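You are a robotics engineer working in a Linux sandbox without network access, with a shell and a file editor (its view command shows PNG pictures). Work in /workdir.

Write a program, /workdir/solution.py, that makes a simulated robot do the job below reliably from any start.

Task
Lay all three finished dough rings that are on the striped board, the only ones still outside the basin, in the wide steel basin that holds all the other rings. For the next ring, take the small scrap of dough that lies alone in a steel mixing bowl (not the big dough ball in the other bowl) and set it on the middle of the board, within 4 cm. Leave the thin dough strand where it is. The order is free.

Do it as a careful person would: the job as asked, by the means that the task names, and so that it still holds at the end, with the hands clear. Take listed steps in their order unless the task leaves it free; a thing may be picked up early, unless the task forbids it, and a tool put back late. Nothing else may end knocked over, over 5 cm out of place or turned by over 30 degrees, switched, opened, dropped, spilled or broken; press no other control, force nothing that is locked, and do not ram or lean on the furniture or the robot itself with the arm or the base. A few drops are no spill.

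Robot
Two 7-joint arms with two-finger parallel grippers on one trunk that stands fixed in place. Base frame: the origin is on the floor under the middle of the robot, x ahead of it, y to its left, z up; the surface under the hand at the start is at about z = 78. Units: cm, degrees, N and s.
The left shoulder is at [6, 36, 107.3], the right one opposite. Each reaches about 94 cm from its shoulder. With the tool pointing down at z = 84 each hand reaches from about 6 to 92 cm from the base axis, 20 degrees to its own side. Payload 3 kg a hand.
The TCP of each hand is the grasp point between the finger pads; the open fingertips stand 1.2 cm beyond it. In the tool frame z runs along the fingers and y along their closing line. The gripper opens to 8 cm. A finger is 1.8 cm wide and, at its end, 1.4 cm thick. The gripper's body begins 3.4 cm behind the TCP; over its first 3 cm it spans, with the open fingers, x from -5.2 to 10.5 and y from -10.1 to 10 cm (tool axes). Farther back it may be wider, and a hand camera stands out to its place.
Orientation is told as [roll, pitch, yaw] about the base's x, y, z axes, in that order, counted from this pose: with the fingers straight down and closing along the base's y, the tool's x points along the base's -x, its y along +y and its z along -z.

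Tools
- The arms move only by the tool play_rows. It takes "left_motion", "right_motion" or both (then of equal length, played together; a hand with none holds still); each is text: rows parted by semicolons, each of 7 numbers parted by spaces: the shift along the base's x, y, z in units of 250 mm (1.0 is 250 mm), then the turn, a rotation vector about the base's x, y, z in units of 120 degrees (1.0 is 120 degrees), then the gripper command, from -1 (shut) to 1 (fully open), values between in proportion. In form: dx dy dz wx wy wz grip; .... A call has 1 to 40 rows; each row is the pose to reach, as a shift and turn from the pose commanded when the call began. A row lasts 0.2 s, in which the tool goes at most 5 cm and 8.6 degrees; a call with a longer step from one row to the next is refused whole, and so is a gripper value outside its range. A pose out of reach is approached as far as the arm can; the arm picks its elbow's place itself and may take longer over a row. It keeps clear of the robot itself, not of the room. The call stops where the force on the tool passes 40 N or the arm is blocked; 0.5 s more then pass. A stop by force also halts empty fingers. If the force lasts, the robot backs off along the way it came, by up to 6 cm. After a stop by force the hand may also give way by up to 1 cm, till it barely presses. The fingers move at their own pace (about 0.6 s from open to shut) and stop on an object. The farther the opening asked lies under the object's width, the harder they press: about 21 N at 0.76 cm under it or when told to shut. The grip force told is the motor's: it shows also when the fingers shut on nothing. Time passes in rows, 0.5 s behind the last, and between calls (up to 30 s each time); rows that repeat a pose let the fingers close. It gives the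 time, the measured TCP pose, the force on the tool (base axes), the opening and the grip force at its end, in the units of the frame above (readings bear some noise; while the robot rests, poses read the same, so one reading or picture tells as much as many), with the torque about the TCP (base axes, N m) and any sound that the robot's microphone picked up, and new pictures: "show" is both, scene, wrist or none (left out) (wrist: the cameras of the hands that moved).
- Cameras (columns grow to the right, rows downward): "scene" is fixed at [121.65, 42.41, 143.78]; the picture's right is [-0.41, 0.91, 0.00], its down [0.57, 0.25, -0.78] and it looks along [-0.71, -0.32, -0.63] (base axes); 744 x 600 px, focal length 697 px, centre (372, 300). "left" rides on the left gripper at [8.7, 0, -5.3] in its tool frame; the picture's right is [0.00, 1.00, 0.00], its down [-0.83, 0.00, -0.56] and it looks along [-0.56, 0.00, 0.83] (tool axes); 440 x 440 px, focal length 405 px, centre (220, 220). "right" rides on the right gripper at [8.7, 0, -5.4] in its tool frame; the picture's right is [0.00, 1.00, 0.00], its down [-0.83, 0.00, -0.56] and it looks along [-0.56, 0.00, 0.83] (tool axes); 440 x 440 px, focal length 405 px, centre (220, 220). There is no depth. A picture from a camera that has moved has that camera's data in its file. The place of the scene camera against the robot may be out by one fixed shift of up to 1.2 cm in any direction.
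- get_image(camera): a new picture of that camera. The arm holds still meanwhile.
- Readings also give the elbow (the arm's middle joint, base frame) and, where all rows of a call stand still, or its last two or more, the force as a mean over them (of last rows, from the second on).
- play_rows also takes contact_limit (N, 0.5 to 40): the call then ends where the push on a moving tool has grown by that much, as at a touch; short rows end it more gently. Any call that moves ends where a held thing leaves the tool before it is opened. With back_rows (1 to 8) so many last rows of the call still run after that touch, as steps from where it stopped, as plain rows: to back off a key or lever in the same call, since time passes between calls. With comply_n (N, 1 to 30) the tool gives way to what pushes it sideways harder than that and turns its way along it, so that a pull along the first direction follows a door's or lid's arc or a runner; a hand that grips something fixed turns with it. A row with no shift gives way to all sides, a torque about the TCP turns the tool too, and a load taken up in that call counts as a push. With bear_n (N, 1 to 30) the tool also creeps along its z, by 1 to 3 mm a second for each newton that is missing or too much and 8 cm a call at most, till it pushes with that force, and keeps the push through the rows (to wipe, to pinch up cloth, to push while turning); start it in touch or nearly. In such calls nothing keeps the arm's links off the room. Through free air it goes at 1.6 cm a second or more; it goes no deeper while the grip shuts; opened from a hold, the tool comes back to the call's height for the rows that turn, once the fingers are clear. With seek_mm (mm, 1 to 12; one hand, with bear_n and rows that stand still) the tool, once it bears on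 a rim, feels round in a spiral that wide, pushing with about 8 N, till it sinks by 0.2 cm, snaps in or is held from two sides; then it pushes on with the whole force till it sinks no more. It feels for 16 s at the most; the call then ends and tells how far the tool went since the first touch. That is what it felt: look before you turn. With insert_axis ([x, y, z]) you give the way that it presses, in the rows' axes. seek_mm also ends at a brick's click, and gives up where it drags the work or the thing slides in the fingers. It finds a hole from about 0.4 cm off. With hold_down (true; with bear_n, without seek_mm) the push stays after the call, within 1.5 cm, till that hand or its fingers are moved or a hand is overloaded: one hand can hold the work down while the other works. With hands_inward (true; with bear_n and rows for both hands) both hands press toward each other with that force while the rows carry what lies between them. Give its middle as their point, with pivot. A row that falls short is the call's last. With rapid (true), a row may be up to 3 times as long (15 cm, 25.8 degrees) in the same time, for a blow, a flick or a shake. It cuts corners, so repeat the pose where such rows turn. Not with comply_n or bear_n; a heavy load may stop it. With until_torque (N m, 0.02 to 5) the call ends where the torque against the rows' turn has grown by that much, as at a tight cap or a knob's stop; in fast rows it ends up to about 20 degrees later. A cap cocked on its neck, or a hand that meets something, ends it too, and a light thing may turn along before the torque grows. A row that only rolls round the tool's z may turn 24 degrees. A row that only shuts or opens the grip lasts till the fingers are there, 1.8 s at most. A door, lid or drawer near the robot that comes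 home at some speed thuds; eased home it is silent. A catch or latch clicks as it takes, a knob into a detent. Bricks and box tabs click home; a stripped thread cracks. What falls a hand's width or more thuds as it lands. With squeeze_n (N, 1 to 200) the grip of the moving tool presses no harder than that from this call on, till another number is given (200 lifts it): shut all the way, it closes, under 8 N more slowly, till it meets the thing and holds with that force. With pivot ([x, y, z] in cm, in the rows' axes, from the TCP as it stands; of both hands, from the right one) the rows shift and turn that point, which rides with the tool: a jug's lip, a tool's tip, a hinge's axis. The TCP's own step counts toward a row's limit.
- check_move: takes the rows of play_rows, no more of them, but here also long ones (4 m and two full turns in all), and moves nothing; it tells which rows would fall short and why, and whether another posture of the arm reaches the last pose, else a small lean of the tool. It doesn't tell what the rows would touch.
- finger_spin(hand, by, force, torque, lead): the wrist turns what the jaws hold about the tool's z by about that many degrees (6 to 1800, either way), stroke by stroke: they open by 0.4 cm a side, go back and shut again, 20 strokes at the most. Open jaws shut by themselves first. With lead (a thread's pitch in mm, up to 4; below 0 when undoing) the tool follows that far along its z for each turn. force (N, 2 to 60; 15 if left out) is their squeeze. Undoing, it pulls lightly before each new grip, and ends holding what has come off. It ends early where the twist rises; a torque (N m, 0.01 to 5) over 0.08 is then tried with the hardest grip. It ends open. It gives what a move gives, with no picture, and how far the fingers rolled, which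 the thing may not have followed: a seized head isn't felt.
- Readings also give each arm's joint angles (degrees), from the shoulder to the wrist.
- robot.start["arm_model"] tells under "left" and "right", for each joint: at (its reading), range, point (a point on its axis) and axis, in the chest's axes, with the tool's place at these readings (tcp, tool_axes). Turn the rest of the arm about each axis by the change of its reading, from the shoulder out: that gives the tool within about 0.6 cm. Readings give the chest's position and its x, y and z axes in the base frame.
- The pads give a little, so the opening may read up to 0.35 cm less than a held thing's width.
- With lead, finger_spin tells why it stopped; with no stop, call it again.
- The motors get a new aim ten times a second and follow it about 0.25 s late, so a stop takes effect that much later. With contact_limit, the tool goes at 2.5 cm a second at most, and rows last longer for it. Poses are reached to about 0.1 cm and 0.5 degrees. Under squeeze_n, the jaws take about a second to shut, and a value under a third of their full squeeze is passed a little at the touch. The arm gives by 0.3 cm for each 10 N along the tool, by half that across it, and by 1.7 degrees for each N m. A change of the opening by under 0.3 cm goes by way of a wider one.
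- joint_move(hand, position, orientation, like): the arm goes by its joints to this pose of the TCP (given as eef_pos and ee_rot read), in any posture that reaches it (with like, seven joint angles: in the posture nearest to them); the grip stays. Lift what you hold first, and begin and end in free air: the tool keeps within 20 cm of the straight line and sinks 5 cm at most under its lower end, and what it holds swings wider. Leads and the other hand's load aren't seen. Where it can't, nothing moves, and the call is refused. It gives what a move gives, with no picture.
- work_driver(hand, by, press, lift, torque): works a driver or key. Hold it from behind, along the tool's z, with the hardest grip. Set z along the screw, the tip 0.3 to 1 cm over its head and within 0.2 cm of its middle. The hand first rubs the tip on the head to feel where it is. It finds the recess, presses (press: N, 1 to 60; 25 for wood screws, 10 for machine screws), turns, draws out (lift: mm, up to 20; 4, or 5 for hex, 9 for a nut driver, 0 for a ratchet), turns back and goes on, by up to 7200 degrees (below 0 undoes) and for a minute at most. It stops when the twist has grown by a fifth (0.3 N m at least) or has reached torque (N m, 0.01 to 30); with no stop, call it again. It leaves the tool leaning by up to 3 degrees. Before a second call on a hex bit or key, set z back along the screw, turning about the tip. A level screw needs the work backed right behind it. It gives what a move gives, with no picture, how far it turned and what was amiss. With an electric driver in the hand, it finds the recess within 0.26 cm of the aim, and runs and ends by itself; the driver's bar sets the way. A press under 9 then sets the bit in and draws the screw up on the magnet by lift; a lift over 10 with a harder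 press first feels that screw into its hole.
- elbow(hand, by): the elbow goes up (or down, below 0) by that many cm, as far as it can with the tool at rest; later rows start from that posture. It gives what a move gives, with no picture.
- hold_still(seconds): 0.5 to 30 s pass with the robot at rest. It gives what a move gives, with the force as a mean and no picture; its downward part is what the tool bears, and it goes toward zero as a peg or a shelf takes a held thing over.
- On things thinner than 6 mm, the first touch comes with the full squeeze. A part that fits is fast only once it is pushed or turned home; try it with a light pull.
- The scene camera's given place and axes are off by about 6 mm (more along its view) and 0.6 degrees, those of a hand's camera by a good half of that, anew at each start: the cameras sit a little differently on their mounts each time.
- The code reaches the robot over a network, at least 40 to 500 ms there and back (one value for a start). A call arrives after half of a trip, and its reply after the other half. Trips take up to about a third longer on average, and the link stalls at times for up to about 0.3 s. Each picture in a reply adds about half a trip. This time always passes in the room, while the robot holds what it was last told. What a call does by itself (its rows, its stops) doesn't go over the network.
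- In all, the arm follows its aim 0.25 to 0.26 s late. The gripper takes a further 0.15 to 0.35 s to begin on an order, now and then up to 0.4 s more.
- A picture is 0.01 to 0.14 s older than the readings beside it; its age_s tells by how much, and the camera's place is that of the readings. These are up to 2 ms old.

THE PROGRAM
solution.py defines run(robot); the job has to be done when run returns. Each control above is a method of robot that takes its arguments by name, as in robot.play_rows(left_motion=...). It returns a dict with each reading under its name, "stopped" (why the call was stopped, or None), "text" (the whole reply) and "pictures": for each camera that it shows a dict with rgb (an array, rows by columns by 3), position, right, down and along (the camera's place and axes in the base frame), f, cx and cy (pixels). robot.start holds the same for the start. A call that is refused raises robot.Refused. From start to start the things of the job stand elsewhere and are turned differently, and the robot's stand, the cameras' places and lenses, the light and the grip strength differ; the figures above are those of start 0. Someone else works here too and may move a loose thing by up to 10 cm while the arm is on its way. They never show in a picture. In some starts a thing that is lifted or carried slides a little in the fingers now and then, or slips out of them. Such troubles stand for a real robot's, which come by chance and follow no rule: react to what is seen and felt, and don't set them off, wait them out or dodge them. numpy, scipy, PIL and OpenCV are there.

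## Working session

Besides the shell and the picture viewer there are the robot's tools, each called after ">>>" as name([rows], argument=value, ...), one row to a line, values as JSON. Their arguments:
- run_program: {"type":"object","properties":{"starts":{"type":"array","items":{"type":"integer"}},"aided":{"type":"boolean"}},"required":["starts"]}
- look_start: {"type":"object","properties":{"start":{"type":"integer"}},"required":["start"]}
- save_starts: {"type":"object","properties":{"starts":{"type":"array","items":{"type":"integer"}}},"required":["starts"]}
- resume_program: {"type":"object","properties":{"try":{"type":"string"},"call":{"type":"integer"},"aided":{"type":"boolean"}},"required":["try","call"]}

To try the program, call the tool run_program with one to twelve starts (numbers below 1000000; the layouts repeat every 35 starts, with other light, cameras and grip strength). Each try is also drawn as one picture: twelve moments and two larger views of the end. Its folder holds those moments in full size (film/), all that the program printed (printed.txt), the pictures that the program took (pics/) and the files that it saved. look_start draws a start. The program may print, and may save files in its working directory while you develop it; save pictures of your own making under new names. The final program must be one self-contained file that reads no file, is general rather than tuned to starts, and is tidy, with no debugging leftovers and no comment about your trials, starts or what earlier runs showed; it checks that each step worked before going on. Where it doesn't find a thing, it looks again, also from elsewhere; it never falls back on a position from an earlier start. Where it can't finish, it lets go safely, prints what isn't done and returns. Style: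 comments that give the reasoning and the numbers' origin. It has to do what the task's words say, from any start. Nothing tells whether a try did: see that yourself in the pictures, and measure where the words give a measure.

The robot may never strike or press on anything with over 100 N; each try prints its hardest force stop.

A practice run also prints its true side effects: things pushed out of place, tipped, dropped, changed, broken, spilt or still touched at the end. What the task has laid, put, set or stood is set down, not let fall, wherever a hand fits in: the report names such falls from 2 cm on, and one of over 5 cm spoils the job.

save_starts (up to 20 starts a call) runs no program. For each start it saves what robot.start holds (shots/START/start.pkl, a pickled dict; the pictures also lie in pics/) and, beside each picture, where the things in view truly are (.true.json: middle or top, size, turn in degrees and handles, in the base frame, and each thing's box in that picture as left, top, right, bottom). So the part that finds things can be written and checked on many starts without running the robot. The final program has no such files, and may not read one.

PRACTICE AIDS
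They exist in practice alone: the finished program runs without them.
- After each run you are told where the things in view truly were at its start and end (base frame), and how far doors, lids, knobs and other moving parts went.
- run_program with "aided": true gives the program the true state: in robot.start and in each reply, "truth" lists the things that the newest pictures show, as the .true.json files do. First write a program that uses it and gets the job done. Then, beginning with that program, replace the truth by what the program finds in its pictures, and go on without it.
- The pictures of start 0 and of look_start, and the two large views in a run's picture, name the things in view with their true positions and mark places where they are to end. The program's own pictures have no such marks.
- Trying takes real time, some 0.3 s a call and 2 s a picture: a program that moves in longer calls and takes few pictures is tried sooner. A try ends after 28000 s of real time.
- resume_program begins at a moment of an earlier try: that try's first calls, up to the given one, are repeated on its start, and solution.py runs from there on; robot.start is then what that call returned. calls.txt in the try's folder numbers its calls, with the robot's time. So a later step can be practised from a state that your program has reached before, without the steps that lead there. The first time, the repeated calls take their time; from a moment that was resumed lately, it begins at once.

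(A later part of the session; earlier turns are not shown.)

```bash
cd /workdir/dev; sed -n 1,420p p3_do.py
```

```text
# ==================================================================== moving
class Trouble(Exception):
    """A step did not work; the text says why."""


def attitude(yaw=0.0, lean=0.0):
    """The tool pointing down, turned by yaw, its camera's side raised by lean."""
    return Rotation.from_euler("yz", [lean, yaw], degrees=True) * TOOL_DOWN


class Arm:
    """One arm. Its moves aim the point midway between the fingertips."""

    def __init__(self, robot, side, readings):
        self.robot = robot
        self.side = side
        self.mirror = np.array([1, SIDES[side], 1])
        self.readings = readings   # shared by both arms and kept up to date
        self.opening = min(readings[f"{side}_opening"], 8.0)   # as commanded

    @property
    def rotation(self):
        return Rotation.from_euler("xyz", self.readings[f"{self.side}_ee_rot"], degrees=True) * TOOL_DOWN

    @property
    def pose(self):
        return HandPose(np.array(self.readings[f"{self.side}_eef_pos"]), self.rotation.as_matrix(),
                        self.readings[f"{self.side}_opening"])

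    @property
    def tips(self):
        return self.pose.to_base((0, 0, TIP))

    def _way_to(self, tips, rotation):
        """The TCP's shift and the rotation vector from the measured pose to another."""
        return (np.asarray(tips) - rotation.apply((0, 0, TIP)) - self.pose.position,
                (rotation * self.rotation.inv()).as_rotvec(degrees=True))

    def _rows(self, shares, shift=(0, 0, 0), turn=(0, 0, 0)):
        """The motion argument for rows at these shares of a shift and a turn."""
        whole = np.concatenate([np.divide(shift, 25), np.divide(turn, 120)])
        rows = (" ".join(f"{value:.5f}" for value in (*share * whole, self.opening / 4 - 1))
                for share in shares[:40])
        return {f"{self.side}_motion": "; ".join(rows)}

    def _play(self, rows, **options):
        """Play rows; returns why they were stopped, or an empty text."""
        self.readings.update(self.robot.play_rows(**rows, **options))
        return self.readings["stopped"] or ""

    def can_reach(self, tips, rotation):
        reply = self.robot.check_move(**self._rows([1], *self._way_to(tips, rotation)))
        return f"{self.side} hand would fall short" not in reply

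    def move(self, tips, rotation=None, step=4.0, within=0.5, **options):
        """Go there straight, easing in and out, and correct what is left over."""
        rotation = self.rotation if rotation is None else rotation
        for moves_left in range(4, -1, -1):
            shift, turn = self._way_to(tips, rotation)
            if np.linalg.norm(shift) < within and np.linalg.norm(turn) < 2:
                return
            if moves_left:
                # The eased ramp is 1.5 times as steep in its middle as on average.
                count = int(np.ceil(1.5 * max(np.linalg.norm(shift) / step, np.linalg.norm(turn) / 8)))
                ramp = np.arange(1, count + 1) / count
                stopped = self._play(self._rows(ramp ** 2 * (3 - 2 * ramp), shift, turn), **options)
                # Whether a light piece has really left the jaws is for the pictures to say.
                if stopped and "left the tool" not in stopped:
                    raise Trouble(f"the {self.side} hand met something on its way")
        if np.linalg.norm(shift) > 1.0 or np.linalg.norm(turn) > 5:
            raise Trouble(f"the {self.side} hand could not get to its place")

    def rise_to(self, z, step=4.0):
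        if self.tips[2] < z:
            self.move((*self.tips[:2], z), step=step)

    def lower_to(self, tips):
        """Go down among the things, stopping at a light touch."""
        self.move(tips, step=1.0, within=0.2, contact_limit=4)

    def touch(self, z):
        """Feel down to a surface expected at this height, and stand a hair over it."""
        for _ in range(3):
            # The arm follows 0.25 s late: in rows of 0.15 cm it overruns a touch
            # by under 0.2 cm, which its own give turns into a few newtons.
            drop = max(self.tips[2] - z + 1.0, 0.3)
            count = int(np.ceil(drop / 0.15))
            stopped = self._play(self._rows(np.arange(1, count + 1) / count, (0, 0, -drop)), contact_limit=2)
            if "as much as was asked" in stopped:
                break
        contact = self.tips[2]
        # Jaws that scrape as they move would trip the force stop.
        for _ in range(8):
            self._play(self._rows([1], (0, 0, 0.04)))
            if self.tips[2] > contact + 0.03:
                break
        if abs(contact - z) > 0.9:
            raise Trouble("the fingertips did not find the surface at its height")

    def grip(self, opening):
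        """Set the jaws to an opening, and wait for them: they may start 0.75 s late."""
        self.opening = float(np.clip(opening, 0, 8))
        for _ in range(4):
            self._play(self._rows([0, 0, 0]))
            if abs(self.pose.opening - self.opening) < 0.08:
                break


# =================================================================== the job
@dataclass(frozen=True)
class Kind:
    """How one kind of piece is known and gripped."""
    name: str
    test: object        # tells whether a Piece is of this kind
    height: float
    squeeze: float      # how far under its width the jaws close
    lengthwise: bool    # gripped across its widest rather than its narrowest


# A ring bends like a hoop and needs 0.25 of squeeze to be lifted; gripped across
# its widest it only gets rounder. The solid scrap holds at far less, and sits
# best in jaws that close on its two long sides.
RING = Kind("ring", Piece.is_ring, RING_HEIGHT, 0.35, True)
SCRAP = Kind("scrap", Piece.is_scrap, SCRAP_HEIGHT, 0.2, False)

PLAY = 1.6   # the open jaws are this much wider than the piece between them


def room_from(points, tips, rotation, opening, length):
    """Level distance of the nearest point from the open fingers and a piece between them."""
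    closing = rotation.apply((0, 1, 0))[:2]
    local = np.abs((points - tips[:2]) @ [[closing[1], closing[0]], [-closing[0], closing[1]]])
    outside = np.maximum(local - (length / 2, opening / 2 + FINGER_THICKNESS), 0)
    return np.linalg.norm(outside, axis=1).min(initial=np.inf)


class Job:
    def __init__(self, robot):
        self.robot = robot
        self.readings = dict(robot.start)
        self.arms = [Arm(robot, side, self.readings) for side in SIDES]
        self.cameras = {name: Camera() for name in ("scene", *SIDES)}
        self.board = self.basin = None
        self.vessels = []
        self.from_scene = {}   # where the scene camera saw a thing when it was last measured
        self.rings_laid = 0

    # ------------------------------------------------------------- looking
    def picture(self, name):
        self.readings.update(self.robot.get_image(camera=name))
        return self.readings["pictures"][name]

    def look(self, arm=None, wide=False):
        """A View from an arm's camera or, without one, from the scene camera.

        A wide view shows plenty of cloth, so it also serves to learn the camera.
        """
        name = arm.side if arm else "scene"
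        picture, camera = self.picture(name), self.cameras[name]
        if wide:
            camera.learn_cast(picture["rgb"])
        if arm is None:
            return View(picture, camera)
        if wide and not camera.calibrated:
            shift = find_camera_shift(View(picture, camera, arm.pose))
            if shift is not None:
                camera.shift, camera.calibrated = shift, True
        view = View(picture, camera, arm.pose)
        if self.board:
            view.admit_paler_dough(self.board.covers(view.ground(BOARD_TOP), inset=1.0), 0.72)
        for vessel in self.vessels:
            view.admit_paler_dough(distance(view.ground(vessel.rim), vessel.centre) < vessel.radius - 2, 0.55)
        return view

    def overlook(self, arm, place, height):
        """A view centred on a place, with the fingertips this high over the table."""
        arm.rise_to(CLEAR)
        # The camera is 8.7 behind and 6.5 over the fingertips and looks 34 degrees ahead.
        ahead = (height + 6.5) * np.tan(np.radians(34)) - 8.7
        arm.move((place[0] - ahead, place[1], TABLE + height), attitude())
        return self.look(arm)

    def survey(self):
        """Find the board and the vessels, from further viewpoints if need be."""
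        views = []
        for viewpoint in VIEWPOINTS:
            for arm in self.arms:
                arm.grip(4.0)   # so that both pads are in the picture
                arm.move(viewpoint * arm.mirror, attitude())
            views += [self.look(arm, wide=True) for arm in self.arms]
            # The scene camera sees most but is the least exact, so its view comes last.
            self.take_stock(views + [self.look(wide=True)])
            if self.board and self.basin and self.bowls():
                break

    def take_stock(self, views):
        """Make one list of the things from all the views."""
        ahead, half = (55.0, 0.0), 70.0   # all of the table that the arms can reach
        self.board = find_board(views, ahead, half, 0.5)
        sightings = [vessel for view in views for profile in (BASIN, BOWL)
                     for vessel in find_vessels(view, profile, ahead, half, 0.5)]
        self.vessels = []
        for best in sorted(sightings, key=lambda vessel: -vessel.fit):
            # Vessels can't overlap: a poorer circle across a better one is a mirage.
            if all(distance(best.centre, other.centre) > best.radius + other.radius - 5
                   for other in self.vessels):
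                same = [vessel for vessel in sightings
                        if vessel.profile is best.profile and distance(vessel.centre, best.centre) < 5]
                self.vessels.append(Vessel(best.profile, same[0].centre, best.fit,
                                           max(vessel.dough for vessel in same)))
        # The rings' basin shows over 50 cm2 of dough from above; an empty one shows none.
        basins = [vessel for vessel in self.vessels if vessel.profile is BASIN and vessel.dough > 10]
        self.basin = max(basins, key=lambda vessel: vessel.dough, default=None)

    def bowls(self):
        """The bowls that may hold the scrap, those that seem to first."""
        return sorted((vessel for vessel in self.vessels if vessel.profile is BOWL and vessel.dough < 16),
                      key=lambda vessel: (vessel.dough < 2, -vessel.fit))

    def measure(self, arm, thing):
        """Look down on the board or a vessel and note where it is now; returns the view."""
        # High enough for the whole outline to be in the picture.
        height = 32 if thing is self.board else 2 * thing.radius
        for aside in ((0, 0), (0, 0), (-8, 0), (0, 8), (0, -8)):
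            view = self.overlook(arm, thing.centre + aside, height)
            found = thing.find_again(view)
            if found:
                moved = distance(found.centre, thing.centre)
                vars(thing).update(vars(found))
                # What was not where expected is looked at once more, squarely.
                if moved < 1.5:
                    self.from_scene[thing] = thing.find_again(self.look())
                    return view
        raise Trouble("the board or a vessel is no longer to be seen")

    def has_moved(self, thing):
        """Whether the scene camera sees the thing elsewhere than when it was measured."""
        then, now = self.from_scene.get(thing), thing.find_again(self.look())
        return not (then and now) or distance(then.centre, now.centre) > 2.5

    def surface(self, place):
        """Height of whatever a piece at this place lies on."""
        if self.board.covers(place):
            return BOARD_TOP
        return max([TABLE] + [float(vessel.height(place)) for vessel in self.vessels])

    def pieces(self, view, kind, around, half):
        """The pieces of one kind that the view shows, each at the height of its own surface."""
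        found = []
        for level in (BOARD_TOP, TABLE + 0.2):   # the latter between the cloth and a steel floor
            found += [piece for piece in find_pieces(view, around, half, level + kind.height / 2)
                      if kind.test(piece) and abs(self.surface(piece.centre) - level) < 0.7]
        return found

    def outside_basin(self, view, pieces):
        """Without the pieces in the basin and their mirror images in its wall."""
        return [piece for piece in pieces
                if distance(view.crossing((*piece.centre, TABLE), self.basin.rim), self.basin.centre)
                > self.basin.radius]

    # ------------------------------------------------------------ planning
    def take_arm(self, *places):
        """The arm that reaches all the places most easily; the other one is parked."""
        arm, other = sorted(self.arms, key=lambda arm: distance(places, SHOULDER * arm.mirror[:2]).max())
        self.park(other)
        return arm

    def park(self, arm):
        if distance(arm.tips, PARKED * arm.mirror) > 1:
            arm.rise_to(CLEAR + 10)
            arm.move(PARKED * arm.mirror, attitude())

    def room_from_steel(self, tips, rotation, opening):
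        """How near to a vessel the hand comes with its fingertips there."""
        # The fingers count from a little above their tips, which are meant to touch.
        fingers = [(x * FINGER_WIDTH / 2, y * (opening / 2 + FINGER_THICKNESS), TIP - 1.0)
                   for x in (-1, 1) for y in (-1, 1)]
        points = tips + rotation.apply(np.vstack([HAND, fingers]) - (0, 0, TIP))
        return min((vessel.clearance(points).min() for vessel in self.vessels), default=np.inf)

    def tips_on(self, place, lean):
        """Where the fingertips are when their lowest edge stands on the surface at a place."""
        return np.array([*place, self.surface(place) + FINGER_WIDTH / 2 * np.sin(np.radians(lean))])

    def plan_grasp(self, arm, view, piece, kind):
        """The yaw and lean that grip the piece best with room for the hand."""
        z = self.surface(piece.centre)
        # The fingers must miss other dough and, from the cloth, the edge of the board.
        others = dough_points(view, piece.centre, 6, z + RING_HEIGHT / 2)
        others = others[distance(others, piece.centre) > piece.length / 2 + 0.3]
        if z < BOARD_TOP:
            around = level_grid(piece.centre, 6, 0.25, z)[..., :2]
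            others = np.vstack([others, around[self.board.covers(around)]])
        options = []
        for yaw in range(-170, 171, 10):
            across, width = (piece.span(axis)[1] for axis in attitude(yaw).apply(np.eye(3)[:2]))
            askew = piece.length - (width if kind.lengthwise else across)
            # Leaning lets the hand reach a piece that lies near a vessel's wall.
            for lean in (0, 15, 30):
                tips, rotation = self.tips_on(piece.centre, lean), attitude(yaw, lean)
                steel = self.room_from_steel(tips, rotation, width + PLAY)
                dough = room_from(others, tips, rotation, width + PLAY, FINGER_WIDTH)
                # The hand only just fits in the bowl, closer than its wall is known.
                # The costs are weighed against a centimetre of unwanted width.
                if steel > -0.6:
                    cost = (askew + 0.001 * abs(yaw) + 0.02 * lean + 3 * max(0.5 - dough, 0)
                            + 0.2 * max(1.5 - steel, 0) + 4 * max(-0.25 - steel, 0))
                    options.append((cost, yaw, lean))
        for _, yaw, lean in sorted(options)[:20]:
            if arm.can_reach(self.tips_on(piece.centre, lean), attitude(yaw, lean)):
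                return yaw, lean
        raise Trouble(f"the hand has no room to grip the {kind.name}")

    def plan_spot(self, view, arm, target, kind, lean):
        """The free spot nearest to the middle of the basin or the board."""
        # The board's middle is asked for within 4 cm; in the basin any spot will do.
        radius = 2.0 if target is self.board else 7.0
        spots = level_grid(target.centre, radius, 0.5, 0)[..., :2].reshape(-1, 2)
        spots = spots[distance(spots, target.centre) <= radius]
        others = dough_points(view, target.centre, radius + 4, self.surface(target.centre) + RING_HEIGHT / 2)
        rotation, opening = attitude(0, lean), arm.opening + PLAY

        def cost(spot):
            tips = self.tips_on(spot, lean)
            room = min(self.room_from_steel(tips, rotation, opening),
                       room_from(others, tips, rotation, opening, 3.5))
            return 20 * max(0.6 - room, 0) + distance(spot, target.centre)

        return min(spots, key=cost)

    # ------------------------------------------------------------ handling
    def confirm(self, view, piece, kind, within):
        """The piece as a nearer view shows it; it must still be where it was."""
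        found = [other for other in self.pieces(view, kind, piece.centre, 6)
                 if distance(other.centre, piece.centre) < within]
        if not found:
            raise Trouble(f"the {kind.name} is not where it was seen")
        return min(found, key=lambda other: distance(other.centre, piece.centre))

    def pick(self, arm, piece, kind):
        """Grip a piece and lift it; returns its place and the lean of the grasp."""
        arm.rise_to(CLEAR)
        arm.move((*piece.centre, CLEAR), attitude())
        view = self.look(arm)
        piece = self.confirm(view, piece, kind, within=2.0)
        yaw, lean = self.plan_grasp(arm, view, piece, kind)
        closing = attitude(yaw).apply((0, 1, 0))
        arm.grip(piece.span(closing)[1] + PLAY)
        arm.move((*piece.centre, CLEAR), attitude(yaw, lean))

        # A last look from just over it, so that no fingertip lands on dough that was moved.
        floor = self.tips_on(piece.centre, lean)[2]
        arm.lower_to((*piece.centre, floor + kind.height + 1.3))
        piece = self.confirm(self.look(arm), piece, kind, within=1.2)
        arm.lower_to((*piece.centre, floor + kind.height + 0.5))
        arm.touch(floor)

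        # Between the pads its width is measured to better than a millimetre. The
        # scrap's far end may leave the picture here, which doesn't alter its width.
        found = find_pieces(self.look(arm), arm.tips, 4, self.surface(piece.centre) + kind.height / 2)
        found = [other for other in found if distance(other.centre, arm.tips) < 1.0]
        if not found:
            raise Trouble(f"the {kind.name} is not between the fingers")
        middle, width = max(found, key=lambda other: other.area).span(closing)
        arm.move(arm.tips + closing * (middle - arm.tips @ closing), step=0.2, within=0.08)
        arm.grip(width - kind.squeeze)

        arm.rise_to(floor + 3.5, step=0.5)
        view = self.look(arm)
        if view.dough_between_fingers() < 0.15 or self.lies_at(view, piece.centre, kind):
            raise Trouble(f"the {kind.name} did not come up with the hand")
        return piece.centre, lean

    def lies_at(self, view, place, kind):
        """Whether a view from a few centimetres over a place shows dough lying there."""
        points = dough_points(view, place, 1.3, self.surface(place) + kind.height / 2)
        return len(points) * 0.1 ** 2 > 1.2   # a ring covers about twice that

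    def lay(self, arm, spot, kind, lean):
        """Set the held piece down on a spot and see that it stays there."""
        floor = self.tips_on(spot, lean)[2]
        arm.move((*spot, CLEAR))
        arm.lower_to((*spot, floor + 1.2))
        # The piece was gripped with the fingertips down on its surface, so it
        # rests on this one when they touch.
        arm.touch(floor)
        if self.look(arm).dough_between_fingers() < 0.12:
            raise Trouble(f"the {kind.name} slipped out on the way")
        for _ in range(2):
            arm.grip(arm.opening + PLAY)
            arm.rise_to(floor + kind.height + 2.5, step=0.5)
            if self.lies_at(self.look(arm), spot, kind):
                return
            # It clings to a finger: down again, to wipe it off on the surface.
            arm.touch(floor)
            arm.move(arm.tips + (-FINGER_WIDTH / 2, 0, 0), step=0.2, within=0.2)
        raise Trouble(f"the {kind.name} did not stay where it was put")

    def transfer(self, piece, kind, target):
        """Take a piece to the basin or the board."""
        arm = self.take_arm(piece.centre, target.centre)
        origin, lean = self.pick(arm, piece, kind)
        try:
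            # It is carried just over the rims, so that a slip is no long fall.
            arm.rise_to(CLEAR, step=2.0)
            arm.move((*target.centre, CLEAR), attitude(0, lean))
            if self.has_moved(target):
                self.measure(arm, target)
                arm.move((*target.centre, CLEAR), attitude(0, lean))
            spot = self.plan_spot(self.look(arm), arm, target, kind, lean)
        except Trouble:
            arm.rise_to(CLEAR)
            self.lay(arm, origin, kind, lean)
            raise
        self.lay(arm, spot, kind, lean)

    def withdraw(self):
        """After a failed step: open what may still hold dough close over a surface, and rise."""
```

```bash
cd /workdir/dev; sed -n 421,900p p3_do.py
```

```text
        for arm in self.arms:
            if arm.tips[2] < CLEAR - 1:
                arm.grip(max(arm.opening, 4.0))
                arm.rise_to(CLEAR, step=1.0)

    # ------------------------------------------------------------ the steps
    def search(self, kind, start, end):
        """A piece that has left its place: look along its way, then to either side."""
        way = (end - start) / max(distance(start, end), 1)
        aside = 20 * np.array([-way[1], way[0]])
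        for place in ((start + end) / 2, start + aside, start - aside, end + aside, end - aside):
            try:
                view = self.overlook(self.take_arm(place), place, 30)
            except Trouble:
                continue
            pieces = self.pieces(view, kind, place, 20)
            if kind is RING:
                pieces = self.outside_basin(view, pieces)
            if pieces:
                return min(pieces, key=lambda piece: distance(piece.centre, start))
        return None

    def next_ring(self):
        """A ring that is still outside the basin, or None."""
        arm = self.take_arm(self.board.centre, self.basin.centre)
        if self.basin not in self.from_scene:
            self.measure(arm, self.basin)
        view = self.measure(arm, self.board)
        rings = self.outside_basin(view, self.pieces(view, RING, self.board.centre, 24))
        if self.rings_laid >= RING_COUNT:
            return next((ring for ring in rings if ring.holed), None)
        if not rings:
            return self.search(RING, self.board.centre, self.basin.centre)
        # The one nearest to the basin first, so that none is carried over another.
        return min(rings, key=lambda ring: (not ring.holed, distance(ring.centre, self.basin.centre)))

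    def lay_a_ring(self):
        """One round of the first part; returns True once nothing is left to do."""
        ring = self.next_ring()
        if ring is None:
            return True
        self.transfer(ring, RING, self.basin)
        self.rings_laid += 1
        return False

    def find_scrap(self):
        """The scrap: on the board, in its bowl, or dropped between them."""
        bowls = self.bowls()
        arm = self.take_arm(self.board.centre, *[bowl.centre for bowl in bowls[:1]])
        pieces = self.pieces(self.measure(arm, self.board), SCRAP, self.board.centre, 16)
        pieces = [piece for piece in pieces if self.board.covers(piece.centre)]
        for bowl in bowls:
            if not pieces:
                view = self.measure(self.take_arm(self.board.centre, bowl.centre), bowl)
                pieces = self.pieces(view, SCRAP, bowl.centre, 9) if bowl.dough < 16 else []
        if pieces:
            return max(pieces, key=lambda piece: piece.area)
        return self.search(SCRAP, bowls[0].centre, self.board.centre) if bowls else None

    def set_the_scrap(self):
        """One round of the second part; returns True once nothing is left to do."""
        scrap = self.find_scrap()
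        if scrap is None:
            raise Trouble("the scrap is not to be seen")
        # The task allows 4 cm; the rest is left for the errors of this measurement.
        if distance(scrap.centre, self.board.centre) < 2.7:
            return True
        self.transfer(scrap, SCRAP, self.board)
        return False

    def repeat(self, step, rounds):
        """Repeat a step till it finds its work done; returns the last trouble if it never does."""
        trouble = "too many tries"
        for _ in range(rounds):
            try:
                if step():
                    return None
            except Trouble as error:
                trouble = str(error)
                self.withdraw()
        return trouble

    def do(self):
        """Do the job; returns what is not done."""
        self.survey()
        if self.board is None:
            return ["anything: the board was not found"]
        undone = []
        trouble = self.repeat(self.lay_a_ring, 12) if self.basin else "the basin was not found"
        if trouble or self.rings_laid < RING_COUNT:
            undone.append(f"the rings: {self.rings_laid} of {RING_COUNT} laid; {trouble or 'no other is to be seen'}")
        trouble = self.repeat(self.set_the_scrap, 7)
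        if trouble:
            undone.append(f"the scrap: {trouble}")
        for arm in self.arms:
            self.park(arm)
        return undone


def run(robot):
    job = Job(robot)
    try:
        undone = job.do()
    except (Trouble, robot.Refused) as error:
        undone = [f"the rest of the job: {error}"]
    for part in undone:
        print("Not done:", part)
    if not undone:
        print("Done: three rings laid in the basin, and the scrap set on the middle of the board.")
```

```bash
cd /workdir; ls runs | tail -20; cat dev/wrap.py; cat dev/inject.py; cat dev/plans.py; cat dev/build.sh
```

```text
010_start15
010_start16
010_start17
010_start18
010_start19
010_start20
010_start21
010_start22
010_start23
010_start24
011_start13
011_start15
011_start19
011_start24
012_start1
012_start2
012_start3
012_start4
012_start5
012_start6


# ---- development wrapper (not part of the final program)
import pickle, traceback, os
def log(*a):
    with open('log.txt','a') as f: print(*a,file=f)
np.set_printoptions(precision=2,suppress=True,linewidth=200)
def _short(x):
    if isinstance(x,Piece): return f'Piece({x.centre} w{x.width:.2f} l{x.length:.2f} a{x.area:.1f} h{int(x.holed)} c{int(x.cut)})'
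    if isinstance(x,Vessel): return f'V({"B" if x.profile is BASIN else "b"}{x.centre} f{x.fit:.2f} d{x.dough:.0f})'
    if isinstance(x,Board): return f'Board({x.centre} {x.yaw} f{x.fit:.2f})'
    if isinstance(x,(View,Rotation)): return ''
    if isinstance(x,Arm): return x.side
    if isinstance(x,Kind): return x.name
    if isinstance(x,(list,tuple)): return '['+' '.join(_short(i) for i in x)+']'
    if isinstance(x,(float,np.floating)): return f'{x:.2f}'
    return str(x)
def _trace(cls,name):
    f=getattr(cls,name)
    def g(self,*a,**k):
        try: r=f(self,*a,**k)
        except Exception as e:
            log(' ',name,_short(a),'RAISED',repr(e)); raise
        log(' ',name,_short(a),'->',_short(r)); return r
    setattr(cls,name,g)
for n in 'pieces has_moved plan_grasp plan_spot lies_at pick lay next_ring find_scrap search withdraw'.split(): _trace(Job,n)
for c,n in ((View,'dough_between_fingers'),(Vessel,'find_again'),(Board,'find_again'),(Arm,'can_reach'),(Arm,'touch'),(Arm,'grip')): _trace(c,n)
class _Robot:
    def __init__(s,r): s.r=r; s.start=r.start; s.Refused=r.Refused; s.n=0; s.K={}
    def __getattr__(s,name):
        def f(**k):
            r=getattr(s.r,name)(**k); s.n+=1
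            if name=='play_rows':
                h='left' if 'left_motion' in k else 'right'
                log(s.n,h[0],'t',r['clock'],'rows',k[h+'_motion'].count(';')+1,'at',r[h+'_eef_pos'],r[h+'_ee_rot'],'F',r[h+'_contact_force'],'op',r[h+'_opening'],r[h+'_gripper_force'],'STOP '+r['stopped'][:90] if r['stopped'] else '')
            elif name=='get_image': log(s.n,'image',k['camera'])
            return r
        return f
_run=run
def run(robot):
    stock=Job.take_stock
    def ts(self,v): stock(self,v); log('STOCK',_short(self.board),_short(self.vessels),[(c.cast,c.shift) for c in self.cameras.values()])
    Job.take_stock=ts
    try: _run(_Robot(robot))
    except Exception: log(traceback.format_exc()); print(traceback.format_exc()[-600:])

_run2=run
def run(robot):
    x=robot.start['left_eef_pos'][0]; start=IDS[min(IDS,key=lambda k:abs(k-x))]
    plan=PLANS[start]; count={'ring':0,'scrap':0}; state={}
    pick=Job.pick
    def shift(job,thing,d):
        thing.centre=thing.centre+d
        if job.from_scene.get(thing): job.from_scene[thing].centre=job.from_scene[thing].centre+d
    def pick2(self,arm,piece,kind):
        count[kind.name]+=1; what=plan.get((kind.name,count[kind.name]),(None,)); log('INJECT',kind.name,count[kind.name],what)
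        target=self.basin if kind is RING else self.board
        if what[0]=='piece': piece.centre=piece.centre+what[1]
        if what[0]=='source':
            piece.centre=piece.centre+what[1]; shift(self,self.board if kind is RING else self.bowls()[0],np.array(what[1]))
        r=pick(self,arm,piece,kind)
        if what[0]=='target': shift(self,target,np.array(what[1]))
        if what[0] in('drop','put'):
            f=what[1]; p=r[0]+(target.centre-r[0])*f+(what[2] if len(what)>2 else 0); arm.rise_to(CLEAR,step=2)
            arm.move((*p,CLEAR))
            if what[0]=='put': arm.lower_to((*p,self.surface(p)+(what[3] if len(what)>3 else .5)))
            o=arm.opening; arm.grip(o+1); arm.rise_to(CLEAR,step=1); arm.grip(o)
            log('DROPPED at',p,[(t['name'],t['centre']) for t in self.robot.get_image(camera=arm.side)['truth'] if t['name'] in('dough ring','dough scrap') and distance(t['centre'],p)<8][:3])
        return r
    Job.pick=pick2
    _run2(robot)
PLANS={1:{('ring',1):('drop',.37),('scrap',1):('drop',0)},
 2:{('ring',1):('drop',.7),('scrap',1):('drop',.8)},
 3:{('ring',2):('drop',.1),('scrap',1):('drop',.25)},
 4:{('ring',1):('target',(-6,7)),('ring',2):('piece',(3,-4)),('scrap',1):('source',(-5,-8)),('scrap',2):('target',(7,-7))},
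 5:{('ring',3):('drop',.99),('scrap',1):('drop',.57)},
 6:{('ring',1):('source',(6,7)),('ring',2):('put',0,(-10,13)),('scrap',1):('put',0,(0,3.5),2.5)}}
#!/bin/bash
cd /workdir/dev; cat p1_head.py p2_see.py p3_do.py "$@" > ../solution.py; python3 -m py_compile ../solution.py && wc -l ../solution.py
```

```bash
cd /workdir; ls runs/012_start3 runs/012_start3/pics | head -120; cat runs/012_start3/log.txt | cut -c1-200 | tail -90
```

```text
runs/012_start3:
calls.txt
film
film.png
log.txt
pics
printed.txt
solution.py

runs/012_start3/pics:
000_left.json
000_left.png
000_right.json
000_right.png
000_scene.json
000_scene.png
006_left.json
006_left.png
007_right.json
007_right.png
008_scene.json
008_scene.png
012_right.json
012_right.png
013_scene.json
013_scene.png
015_right.json
015_right.png
016_scene.json
016_scene.png
018_right.json
018_right.png
025_right.json
025_right.png
031_right.json
031_right.png
034_right.json
034_right.png
038_scene.json
038_scene.png
039_right.json
039_right.png
045_right.json
045_right.png
049_right.json
049_right.png
053_right.json
053_right.png
054_scene.json
054_scene.png
056_right.json
056_right.png
063_right.json
063_right.png
069_right.json
069_right.png
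072_right.json
072_right.png
078_right.json
078_right.png
081_scene.json
081_scene.png
082_right.json
082_right.png
090_right.json
090_right.png
096_right.json
096_right.png
097_scene.json
097_scene.png
099_right.json
099_right.png
105_right.json
105_right.png
110_right.json
110_right.png
115_right.json
115_right.png
119_scene.json
119_scene.png
120_right.json
120_right.png
127_right.json
127_right.png
130_right.json
130_right.png
134_right.json
134_right.png
135_scene.json
135_scene.png
137_right.json
137_right.png
143_right.json
143_right.png
149_right.json
149_right.png
153_right.json
153_right.png
156_scene.json
156_scene.png
157_right.json
157_right.png
164_right.json
164_right.png
167_right.json
167_right.png
170_right.json
170_right.png
171_scene.json
171_scene.png
174_left.json
174_left.png
175_scene.json
175_scene.png
177_left.json
177_left.png
178_scene.json
178_scene.png
180_left.json
180_left.png
  can_reach [[67.51 19.81 78.63] ] -> True
  plan_grasp [left  Piece([67.51 19.81] w2.57 l3.83 a6.3 h0 c0) scrap] -> [-10 15]
251 l t 402.3 rows 3 at [67.58, 19.95, 89.79] [-0.2, 0.1, 0.1] F [-0.5, 0.4, -0.2] op 4.42 0.0 
  grip [4.43] -> None
252 l t 403.7 rows 4 at [67.68, 19.83, 89.73] [-0.2, 14.6, -10.2] F [-0.2, -0.6, -0.5] op 4.42 0.1 
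253 l t 407.4 rows 11 at [67.95, 19.58, 82.98] [-0.6, 14.4, -10.3] F [-0.4, -1.5, 2.6] op 4.42 0.0 
254 l t 408.2 rows 1 at [67.84, 19.78, 82.79] [-0.3, 15.1, -10.2] F [0.5, 0.4, 3.3] op 4.42 0.1 
255 image left
  pieces [ scrap [67.51 19.81] 6] -> [Piece([67.58 19.71] w2.68 l3.92 a6.6 h0 c0)]
256 l t 409.7 rows 2 at [67.8, 19.86, 82.61] [-0.6, 15.0, -10.3] F [0.1, 1.2, 0.7] op 4.42 0.0 STOP stopped in row 2 (left hand): the force on the tool changed by as much as was asked; the c
  pick [left Piece([67.51 19.91] w2.59 l3.82 a6.2 h0 c0) scrap] RAISED Trouble('the left hand met something on its way')
257 l t 410.9 rows 3 at [67.81, 19.87, 82.65] [-0.4, 15.1, -10.2] F [0.2, 0.3, 1.1] op 4.42 0.1 
  grip [4.43] -> None
258 l t 413.7 rows 11 at [67.81, 19.78, 89.5] [0.3, 15.3, -10.1] F [0.0, 0.3, -0.2] op 4.42 0.1 
  withdraw [] -> None
259 l t 417.9 rows 18 at [26.25, 18.16, 111.21] [-0.2, -0.1, -0.2] F [-0.2, -0.1, -0.4] op 4.42 0.2 
260 image left
  find_again [] -> Board([43.54 18.08] 90 f0.86)
261 image scene
  find_again [] -> Board([43.17 16.33] 90 f0.83)
  pieces [ scrap [43.54 18.08] 16] -> []
262 l t 422.6 rows 12 at [56.87, 22.39, 106.32] [0.0, -0.2, 0.2] F [0.4, 0.9, 0.6] op 4.42 0.0 
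263 image left
  find_again [] -> V(b[70.62 22.  ] f0.79 d6)
264 image scene
  find_again [] -> V(b[70.12 20.12] f0.69 d4)
  pieces [ scrap [70.62 22.  ] 9] -> [Piece([67.39 19.48] w2.59 l3.77 a6.2 h0 c0)]
  find_scrap [] -> Piece([67.39 19.48] w2.59 l3.77 a6.2 h0 c0)
INJECT scrap 6 (None,)
265 l t 425.7 rows 8 at [67.22, 19.39, 89.63] [0.1, 0.1, 0.2] F [-0.2, -0.5, -0.5] op 4.42 0.2 
266 image left
  pieces [ scrap [67.39 19.48] 6] -> [Piece([67.45 19.4 ] w2.60 l3.88 a6.4 h0 c0)]
  can_reach [[67.45 19.4  78.63] ] -> True
  plan_grasp [left  Piece([67.45 19.4 ] w2.60 l3.88 a6.4 h0 c0) scrap] -> [-10 15]
268 l t 427.8 rows 3 at [67.22, 19.35, 89.68] [0.1, 0.0, 0.2] F [-0.5, 0.5, 0.5] op 4.42 0.1 
  grip [4.44] -> None
269 l t 429.1 rows 4 at [67.69, 19.34, 89.65] [-0.2, 14.9, -10.2] F [-0.8, -0.3, 0.4] op 4.42 0.0 
270 l t 432.8 rows 11 at [67.92, 19.41, 82.91] [-0.4, 14.8, -10.2] F [0.9, 1.3, 1.6] op 4.42 0.0 
271 image left
  pieces [ scrap [67.45 19.4 ] 6] -> [Piece([67.46 19.32] w2.65 l3.86 a6.5 h0 c0)]
272 l t 434.4 rows 2 at [67.73, 19.36, 82.44] [-0.5, 14.8, -10.2] F [-0.1, 0.8, 1.0] op 4.42 0.1 STOP stopped in row 2 (left hand): the force on the tool changed by as much as was asked; the c
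  pick [left Piece([67.39 19.48] w2.59 l3.77 a6.2 h0 c0) scrap] RAISED Trouble('the left hand met something on its way')
273 l t 435.6 rows 3 at [67.75, 19.32, 82.43] [-0.4, 14.9, -10.2] F [0.1, -1.2, 2.2] op 4.42 0.1 
  grip [4.44] -> None
274 l t 438.5 rows 11 at [67.69, 19.35, 89.56] [0.0, 15.0, -10.1] F [-0.3, 0.1, -0.5] op 4.42 0.0 
  withdraw [] -> None
275 l t 442.7 rows 18 at [26.34, 18.1, 111.2] [0.0, 0.2, -0.3] F [0.6, 0.5, -0.2] op 4.42 0.1 
276 image left
  find_again [] -> Board([43.62 18.17] 90 f0.86)
277 image scene
  find_again [] -> Board([43.25 16.17] 90 f0.83)
  pieces [ scrap [43.62 18.17] 16] -> []
278 l t 446.8 rows 12 at [56.68, 21.93, 106.15] [0.1, 0.1, 0.2] F [-0.8, 0.2, 0.4] op 4.42 0.0 
279 image left
  find_again [] -> V(b[70.5  21.62] f0.78 d6)
280 image scene
  find_again [] -> V(b[70.12 19.62] f0.69 d4)
  pieces [ scrap [70.5  21.62] 9] -> [Piece([67.32 19.09] w2.57 l3.81 a6.2 h0 c0)]
  find_scrap [] -> Piece([67.32 19.09] w2.57 l3.81 a6.2 h0 c0)
INJECT scrap 7 (None,)
281 l t 449.8 rows 8 at [67.33, 19.13, 89.77] [0.1, 0.2, 0.2] F [-0.2, 0.2, 0.0] op 4.42 0.1 
282 image left
  pieces [ scrap [67.32 19.09] 6] -> [Piece([67.42 19.01] w2.58 l3.74 a6.3 h0 c0)]
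  can_reach [[67.42 19.01 78.63] ] -> True
  plan_grasp [left  Piece([67.42 19.01] w2.58 l3.74 a6.3 h0 c0) scrap] -> [40 15]
284 l t 452.1 rows 3 at [67.31, 19.17, 89.84] [0.2, -0.4, 0.2] F [-0.1, -0.2, 0.8] op 4.21 0.1 
  grip [4.20] -> None
285 l t 454.4 rows 8 at [67.68, 19.2, 89.59] [-0.2, 15.2, 39.8] F [0.4, -0.2, -0.1] op 4.21 0.1 
286 l t 458.0 rows 11 at [67.67, 19.18, 82.88] [-0.2, 15.2, 39.7] F [0.3, -0.2, -0.1] op 4.21 0.0 
287 image left
  pieces [ scrap [67.42 19.01] 6] -> [Piece([67.39 18.99] w2.46 l3.90 a6.3 h0 c0)]
288 l t 459.4 rows 2 at [67.63, 19.22, 82.14] [-0.2, 15.2, 39.6] F [-0.1, 0.1, -0.6] op 4.21 0.1 
289 l t 463.4 rows 23 at [67.52, 19.16, 79.84] [-0.1, 15.2, 39.7] F [-0.2, 0.1, 0.4] op 4.21 0.0 STOP stopped in row 17 (left hand): the force on the tool changed by as much as was asked; the 
290 l t 464.2 rows 1 at [67.54, 19.18, 79.92] [-0.2, 15.2, 39.7] F [0.4, -0.7, 0.4] op 4.21 0.0 
  touch [78.63] -> None
291 image left
292 l t 465.3 rows 1 at [67.52, 19.3, 79.92] [-0.1, 15.2, 39.7] F [0.3, -0.5, 0.5] op 4.21 0.0 
293 l t 467.1 rows 3 at [67.52, 19.31, 79.92] [-0.1, 15.2, 39.7] F [0.1, 0.0, -0.4] op 2.22 0.4 
  grip [2.24] -> None
294 l t 469.9 rows 11 at [67.58, 19.3, 83.35] [-0.1, 15.2, 39.7] F [-1.6, 0.8, -0.4] op 2.22 0.3 
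295 image left
  dough_between_fingers [] -> 0.98
  lies_at [ [67.39 18.99] scrap] -> True
  pick [left Piece([67.32 19.09] w2.57 l3.81 a6.2 h0 c0) scrap] RAISED Trouble('the scrap did not come up with the hand')
296 l t 471.9 rows 3 at [67.59, 19.3, 83.35] [-0.1, 15.2, 39.7] F [-0.2, 0.0, 0.0] op 4.02 0.1 
  grip [4.00] -> None
297 l t 474.5 rows 10 at [67.44, 19.34, 89.59] [-0.1, 15.2, 39.7] F [0.6, 0.1, -0.2] op 4.02 0.0 
  withdraw [] -> None
298 l t 475.9 rows 4 at [67.45, 19.29, 99.55] [-0.1, 15.2, 39.7] F [0.5, -0.1, -0.4] op 4.02 0.2 
299 l t 481.1 rows 23 at [28.07, 60.05, 118.22] [-0.2, 0.1, 0.1] F [-0.5, 0.2, -0.1] op 4.02 0.1 
```

```bash
cd /workdir; cat dev/sheet.py; cat dev/around.py; python3 - <<'E'
from PIL import Image
fs=['runs/012_start3/pics/%s.png'%n for n in ('282_left','287_left','291_left','295_left','271_left','264_scene')]
W=Image.new('RGB',(440*3,440*2))
for i,f in enumerate(fs):
    im=Image.open(f).convert('RGB').resize((440,440)); W.paste(im,(440*(i%3),440*(i//3)))
W.save('dev/t.png')
E
```

```text
import sys,glob,cv2,numpy as np,os
d=sys.argv[1]; pat=sys.argv[2] if len(sys.argv)>2 else 'left,right'; n=int(sys.argv[3]) if len(sys.argv)>3 else 6; sz=int(sys.argv[4]) if len(sys.argv)>4 else 300
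lo=int(sys.argv[5]) if len(sys.argv)>5 else 1; hi=int(sys.argv[6]) if len(sys.argv)>6 else 9999
fs=sorted(f for f in glob.glob(d+'/pics/*.png') if any(p in os.path.basename(f) for p in pat.split(',')) and lo<=int(os.path.basename(f).split('_')[0])<=hi)
ims=[]
for f in fs:
    im=cv2.imread(f); im=cv2.resize(im,(sz,int(sz*im.shape[0]/im.shape[1])),interpolation=cv2.INTER_AREA); im=cv2.copyMakeBorder(im,0,sz-im.shape[0],0,0,0) if 'left' in pat or 'right' in pat else im
    cv2.putText(im,os.path.basename(f)[:-4],(3,14),0,0.5,(0,0,255),1); ims.append(im)
while len(ims)%n: ims.append(ims[0]*0)
cv2.imwrite('/workdir/dev/t.png',np.vstack([np.hstack(ims[i:i+n]) for i in range(0,len(ims),n)]))
import sys,glob,re,cv2,numpy as np
sys.path.insert(0,'/workdir/dev'); from geo import tile
# pictures round each RAISED line: around.py RUN start,start before after
ims=[]; b,a=int(sys.argv[3]),int(sys.argv[4])
for s in sys.argv[2].split(','):
    d=f'/workdir/runs/{sys.argv[1]}_start{s}'
    fs=sorted(f for f in glob.glob(d+'/pics/*.png') if 'scene' not in f and '/000_' not in f)
    k=-1; last=None
    for l in open(d+'/log.txt'):
        if re.match(r'\d+ image (left|right)',l): k+=1
        if 'RAISED' in l and last!=k:
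            last=k
            for j in range(k-b,k+a+1):
                im=cv2.imread(fs[j])[:,:,::-1] if 0<=j<len(fs) else np.zeros((440,440,3),'u1')
                im=cv2.resize(im,(300,300),interpolation=cv2.INTER_AREA); cv2.putText(im,s+' '+(fs[j].split('/')[-1] if j<len(fs) else ''),(3,14),0,.5,(255,0,0),1); ims.append(im)
tile(ims,a+b+1)Traceback (most recent call last):
  File "<stdin>", line 5, in <module>
    fp = builtins.open(filename, "rb")
FileNotFoundError: [Errno 2] No such file or directory: 'runs/012_start3/pics/282_left.png'
```

View /workdir/dev/t.png

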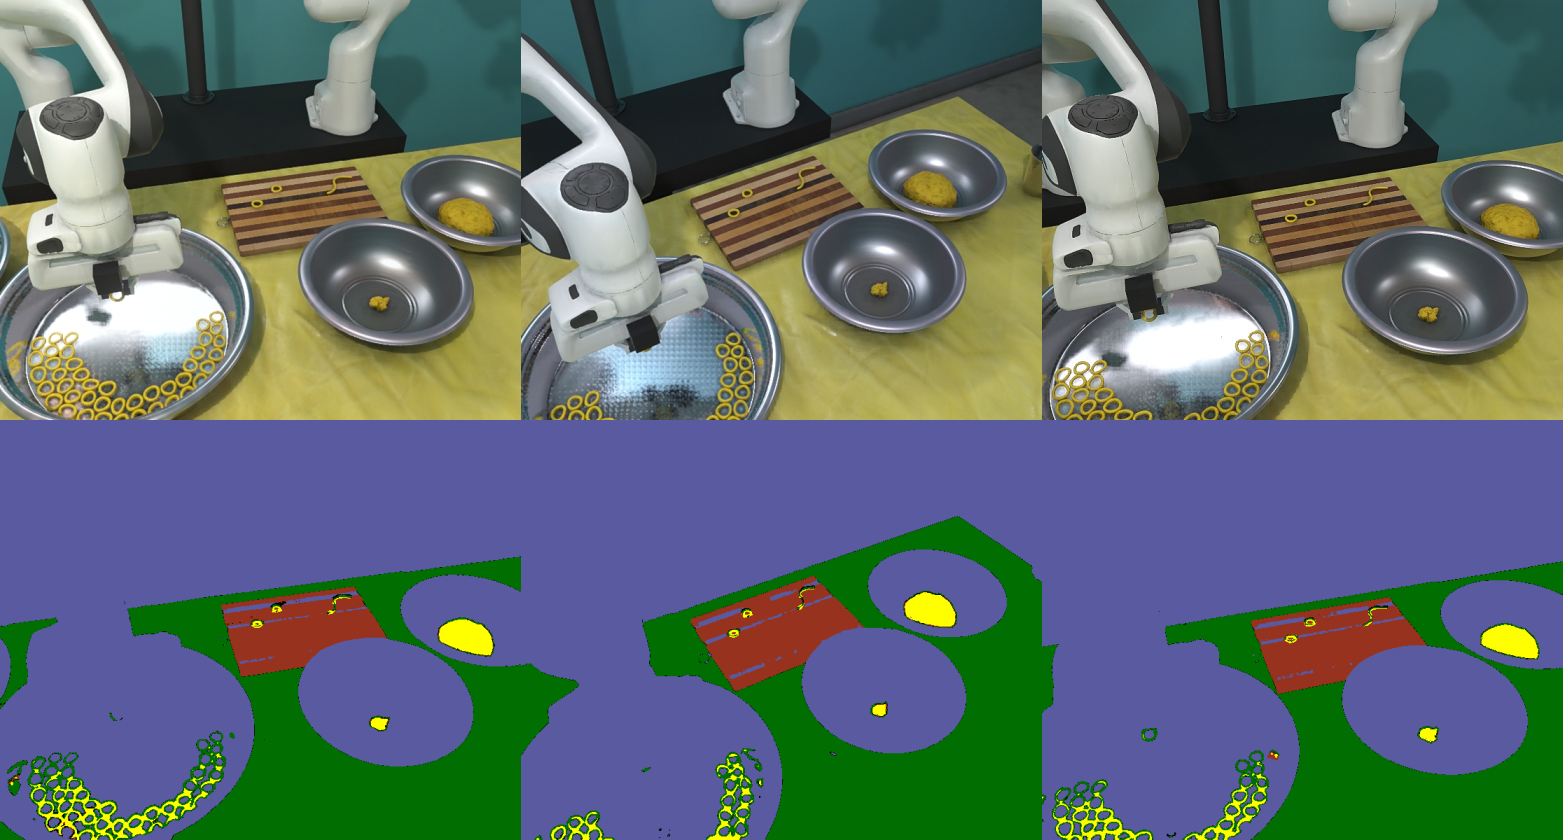

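```bash
cd /workdir; ls runs/012_start3/pics/*.png | tail -12; python3 dev/sheet.py runs/012_start3 left 4 380 255 300
```

```text
runs/012_start3/pics/294_left.png
runs/012_start3/pics/295_scene.png
runs/012_start3/pics/297_left.png
runs/012_start3/pics/302_left.png
runs/012_start3/pics/307_left.png
runs/012_start3/pics/308_scene.png
runs/012_start3/pics/310_left.png
runs/012_start3/pics/311_scene.png
runs/012_start3/pics/313_left.png
runs/012_start3/pics/318_left.png
runs/012_start3/pics/322_left.png
runs/012_start3/pics/326_left.png
```

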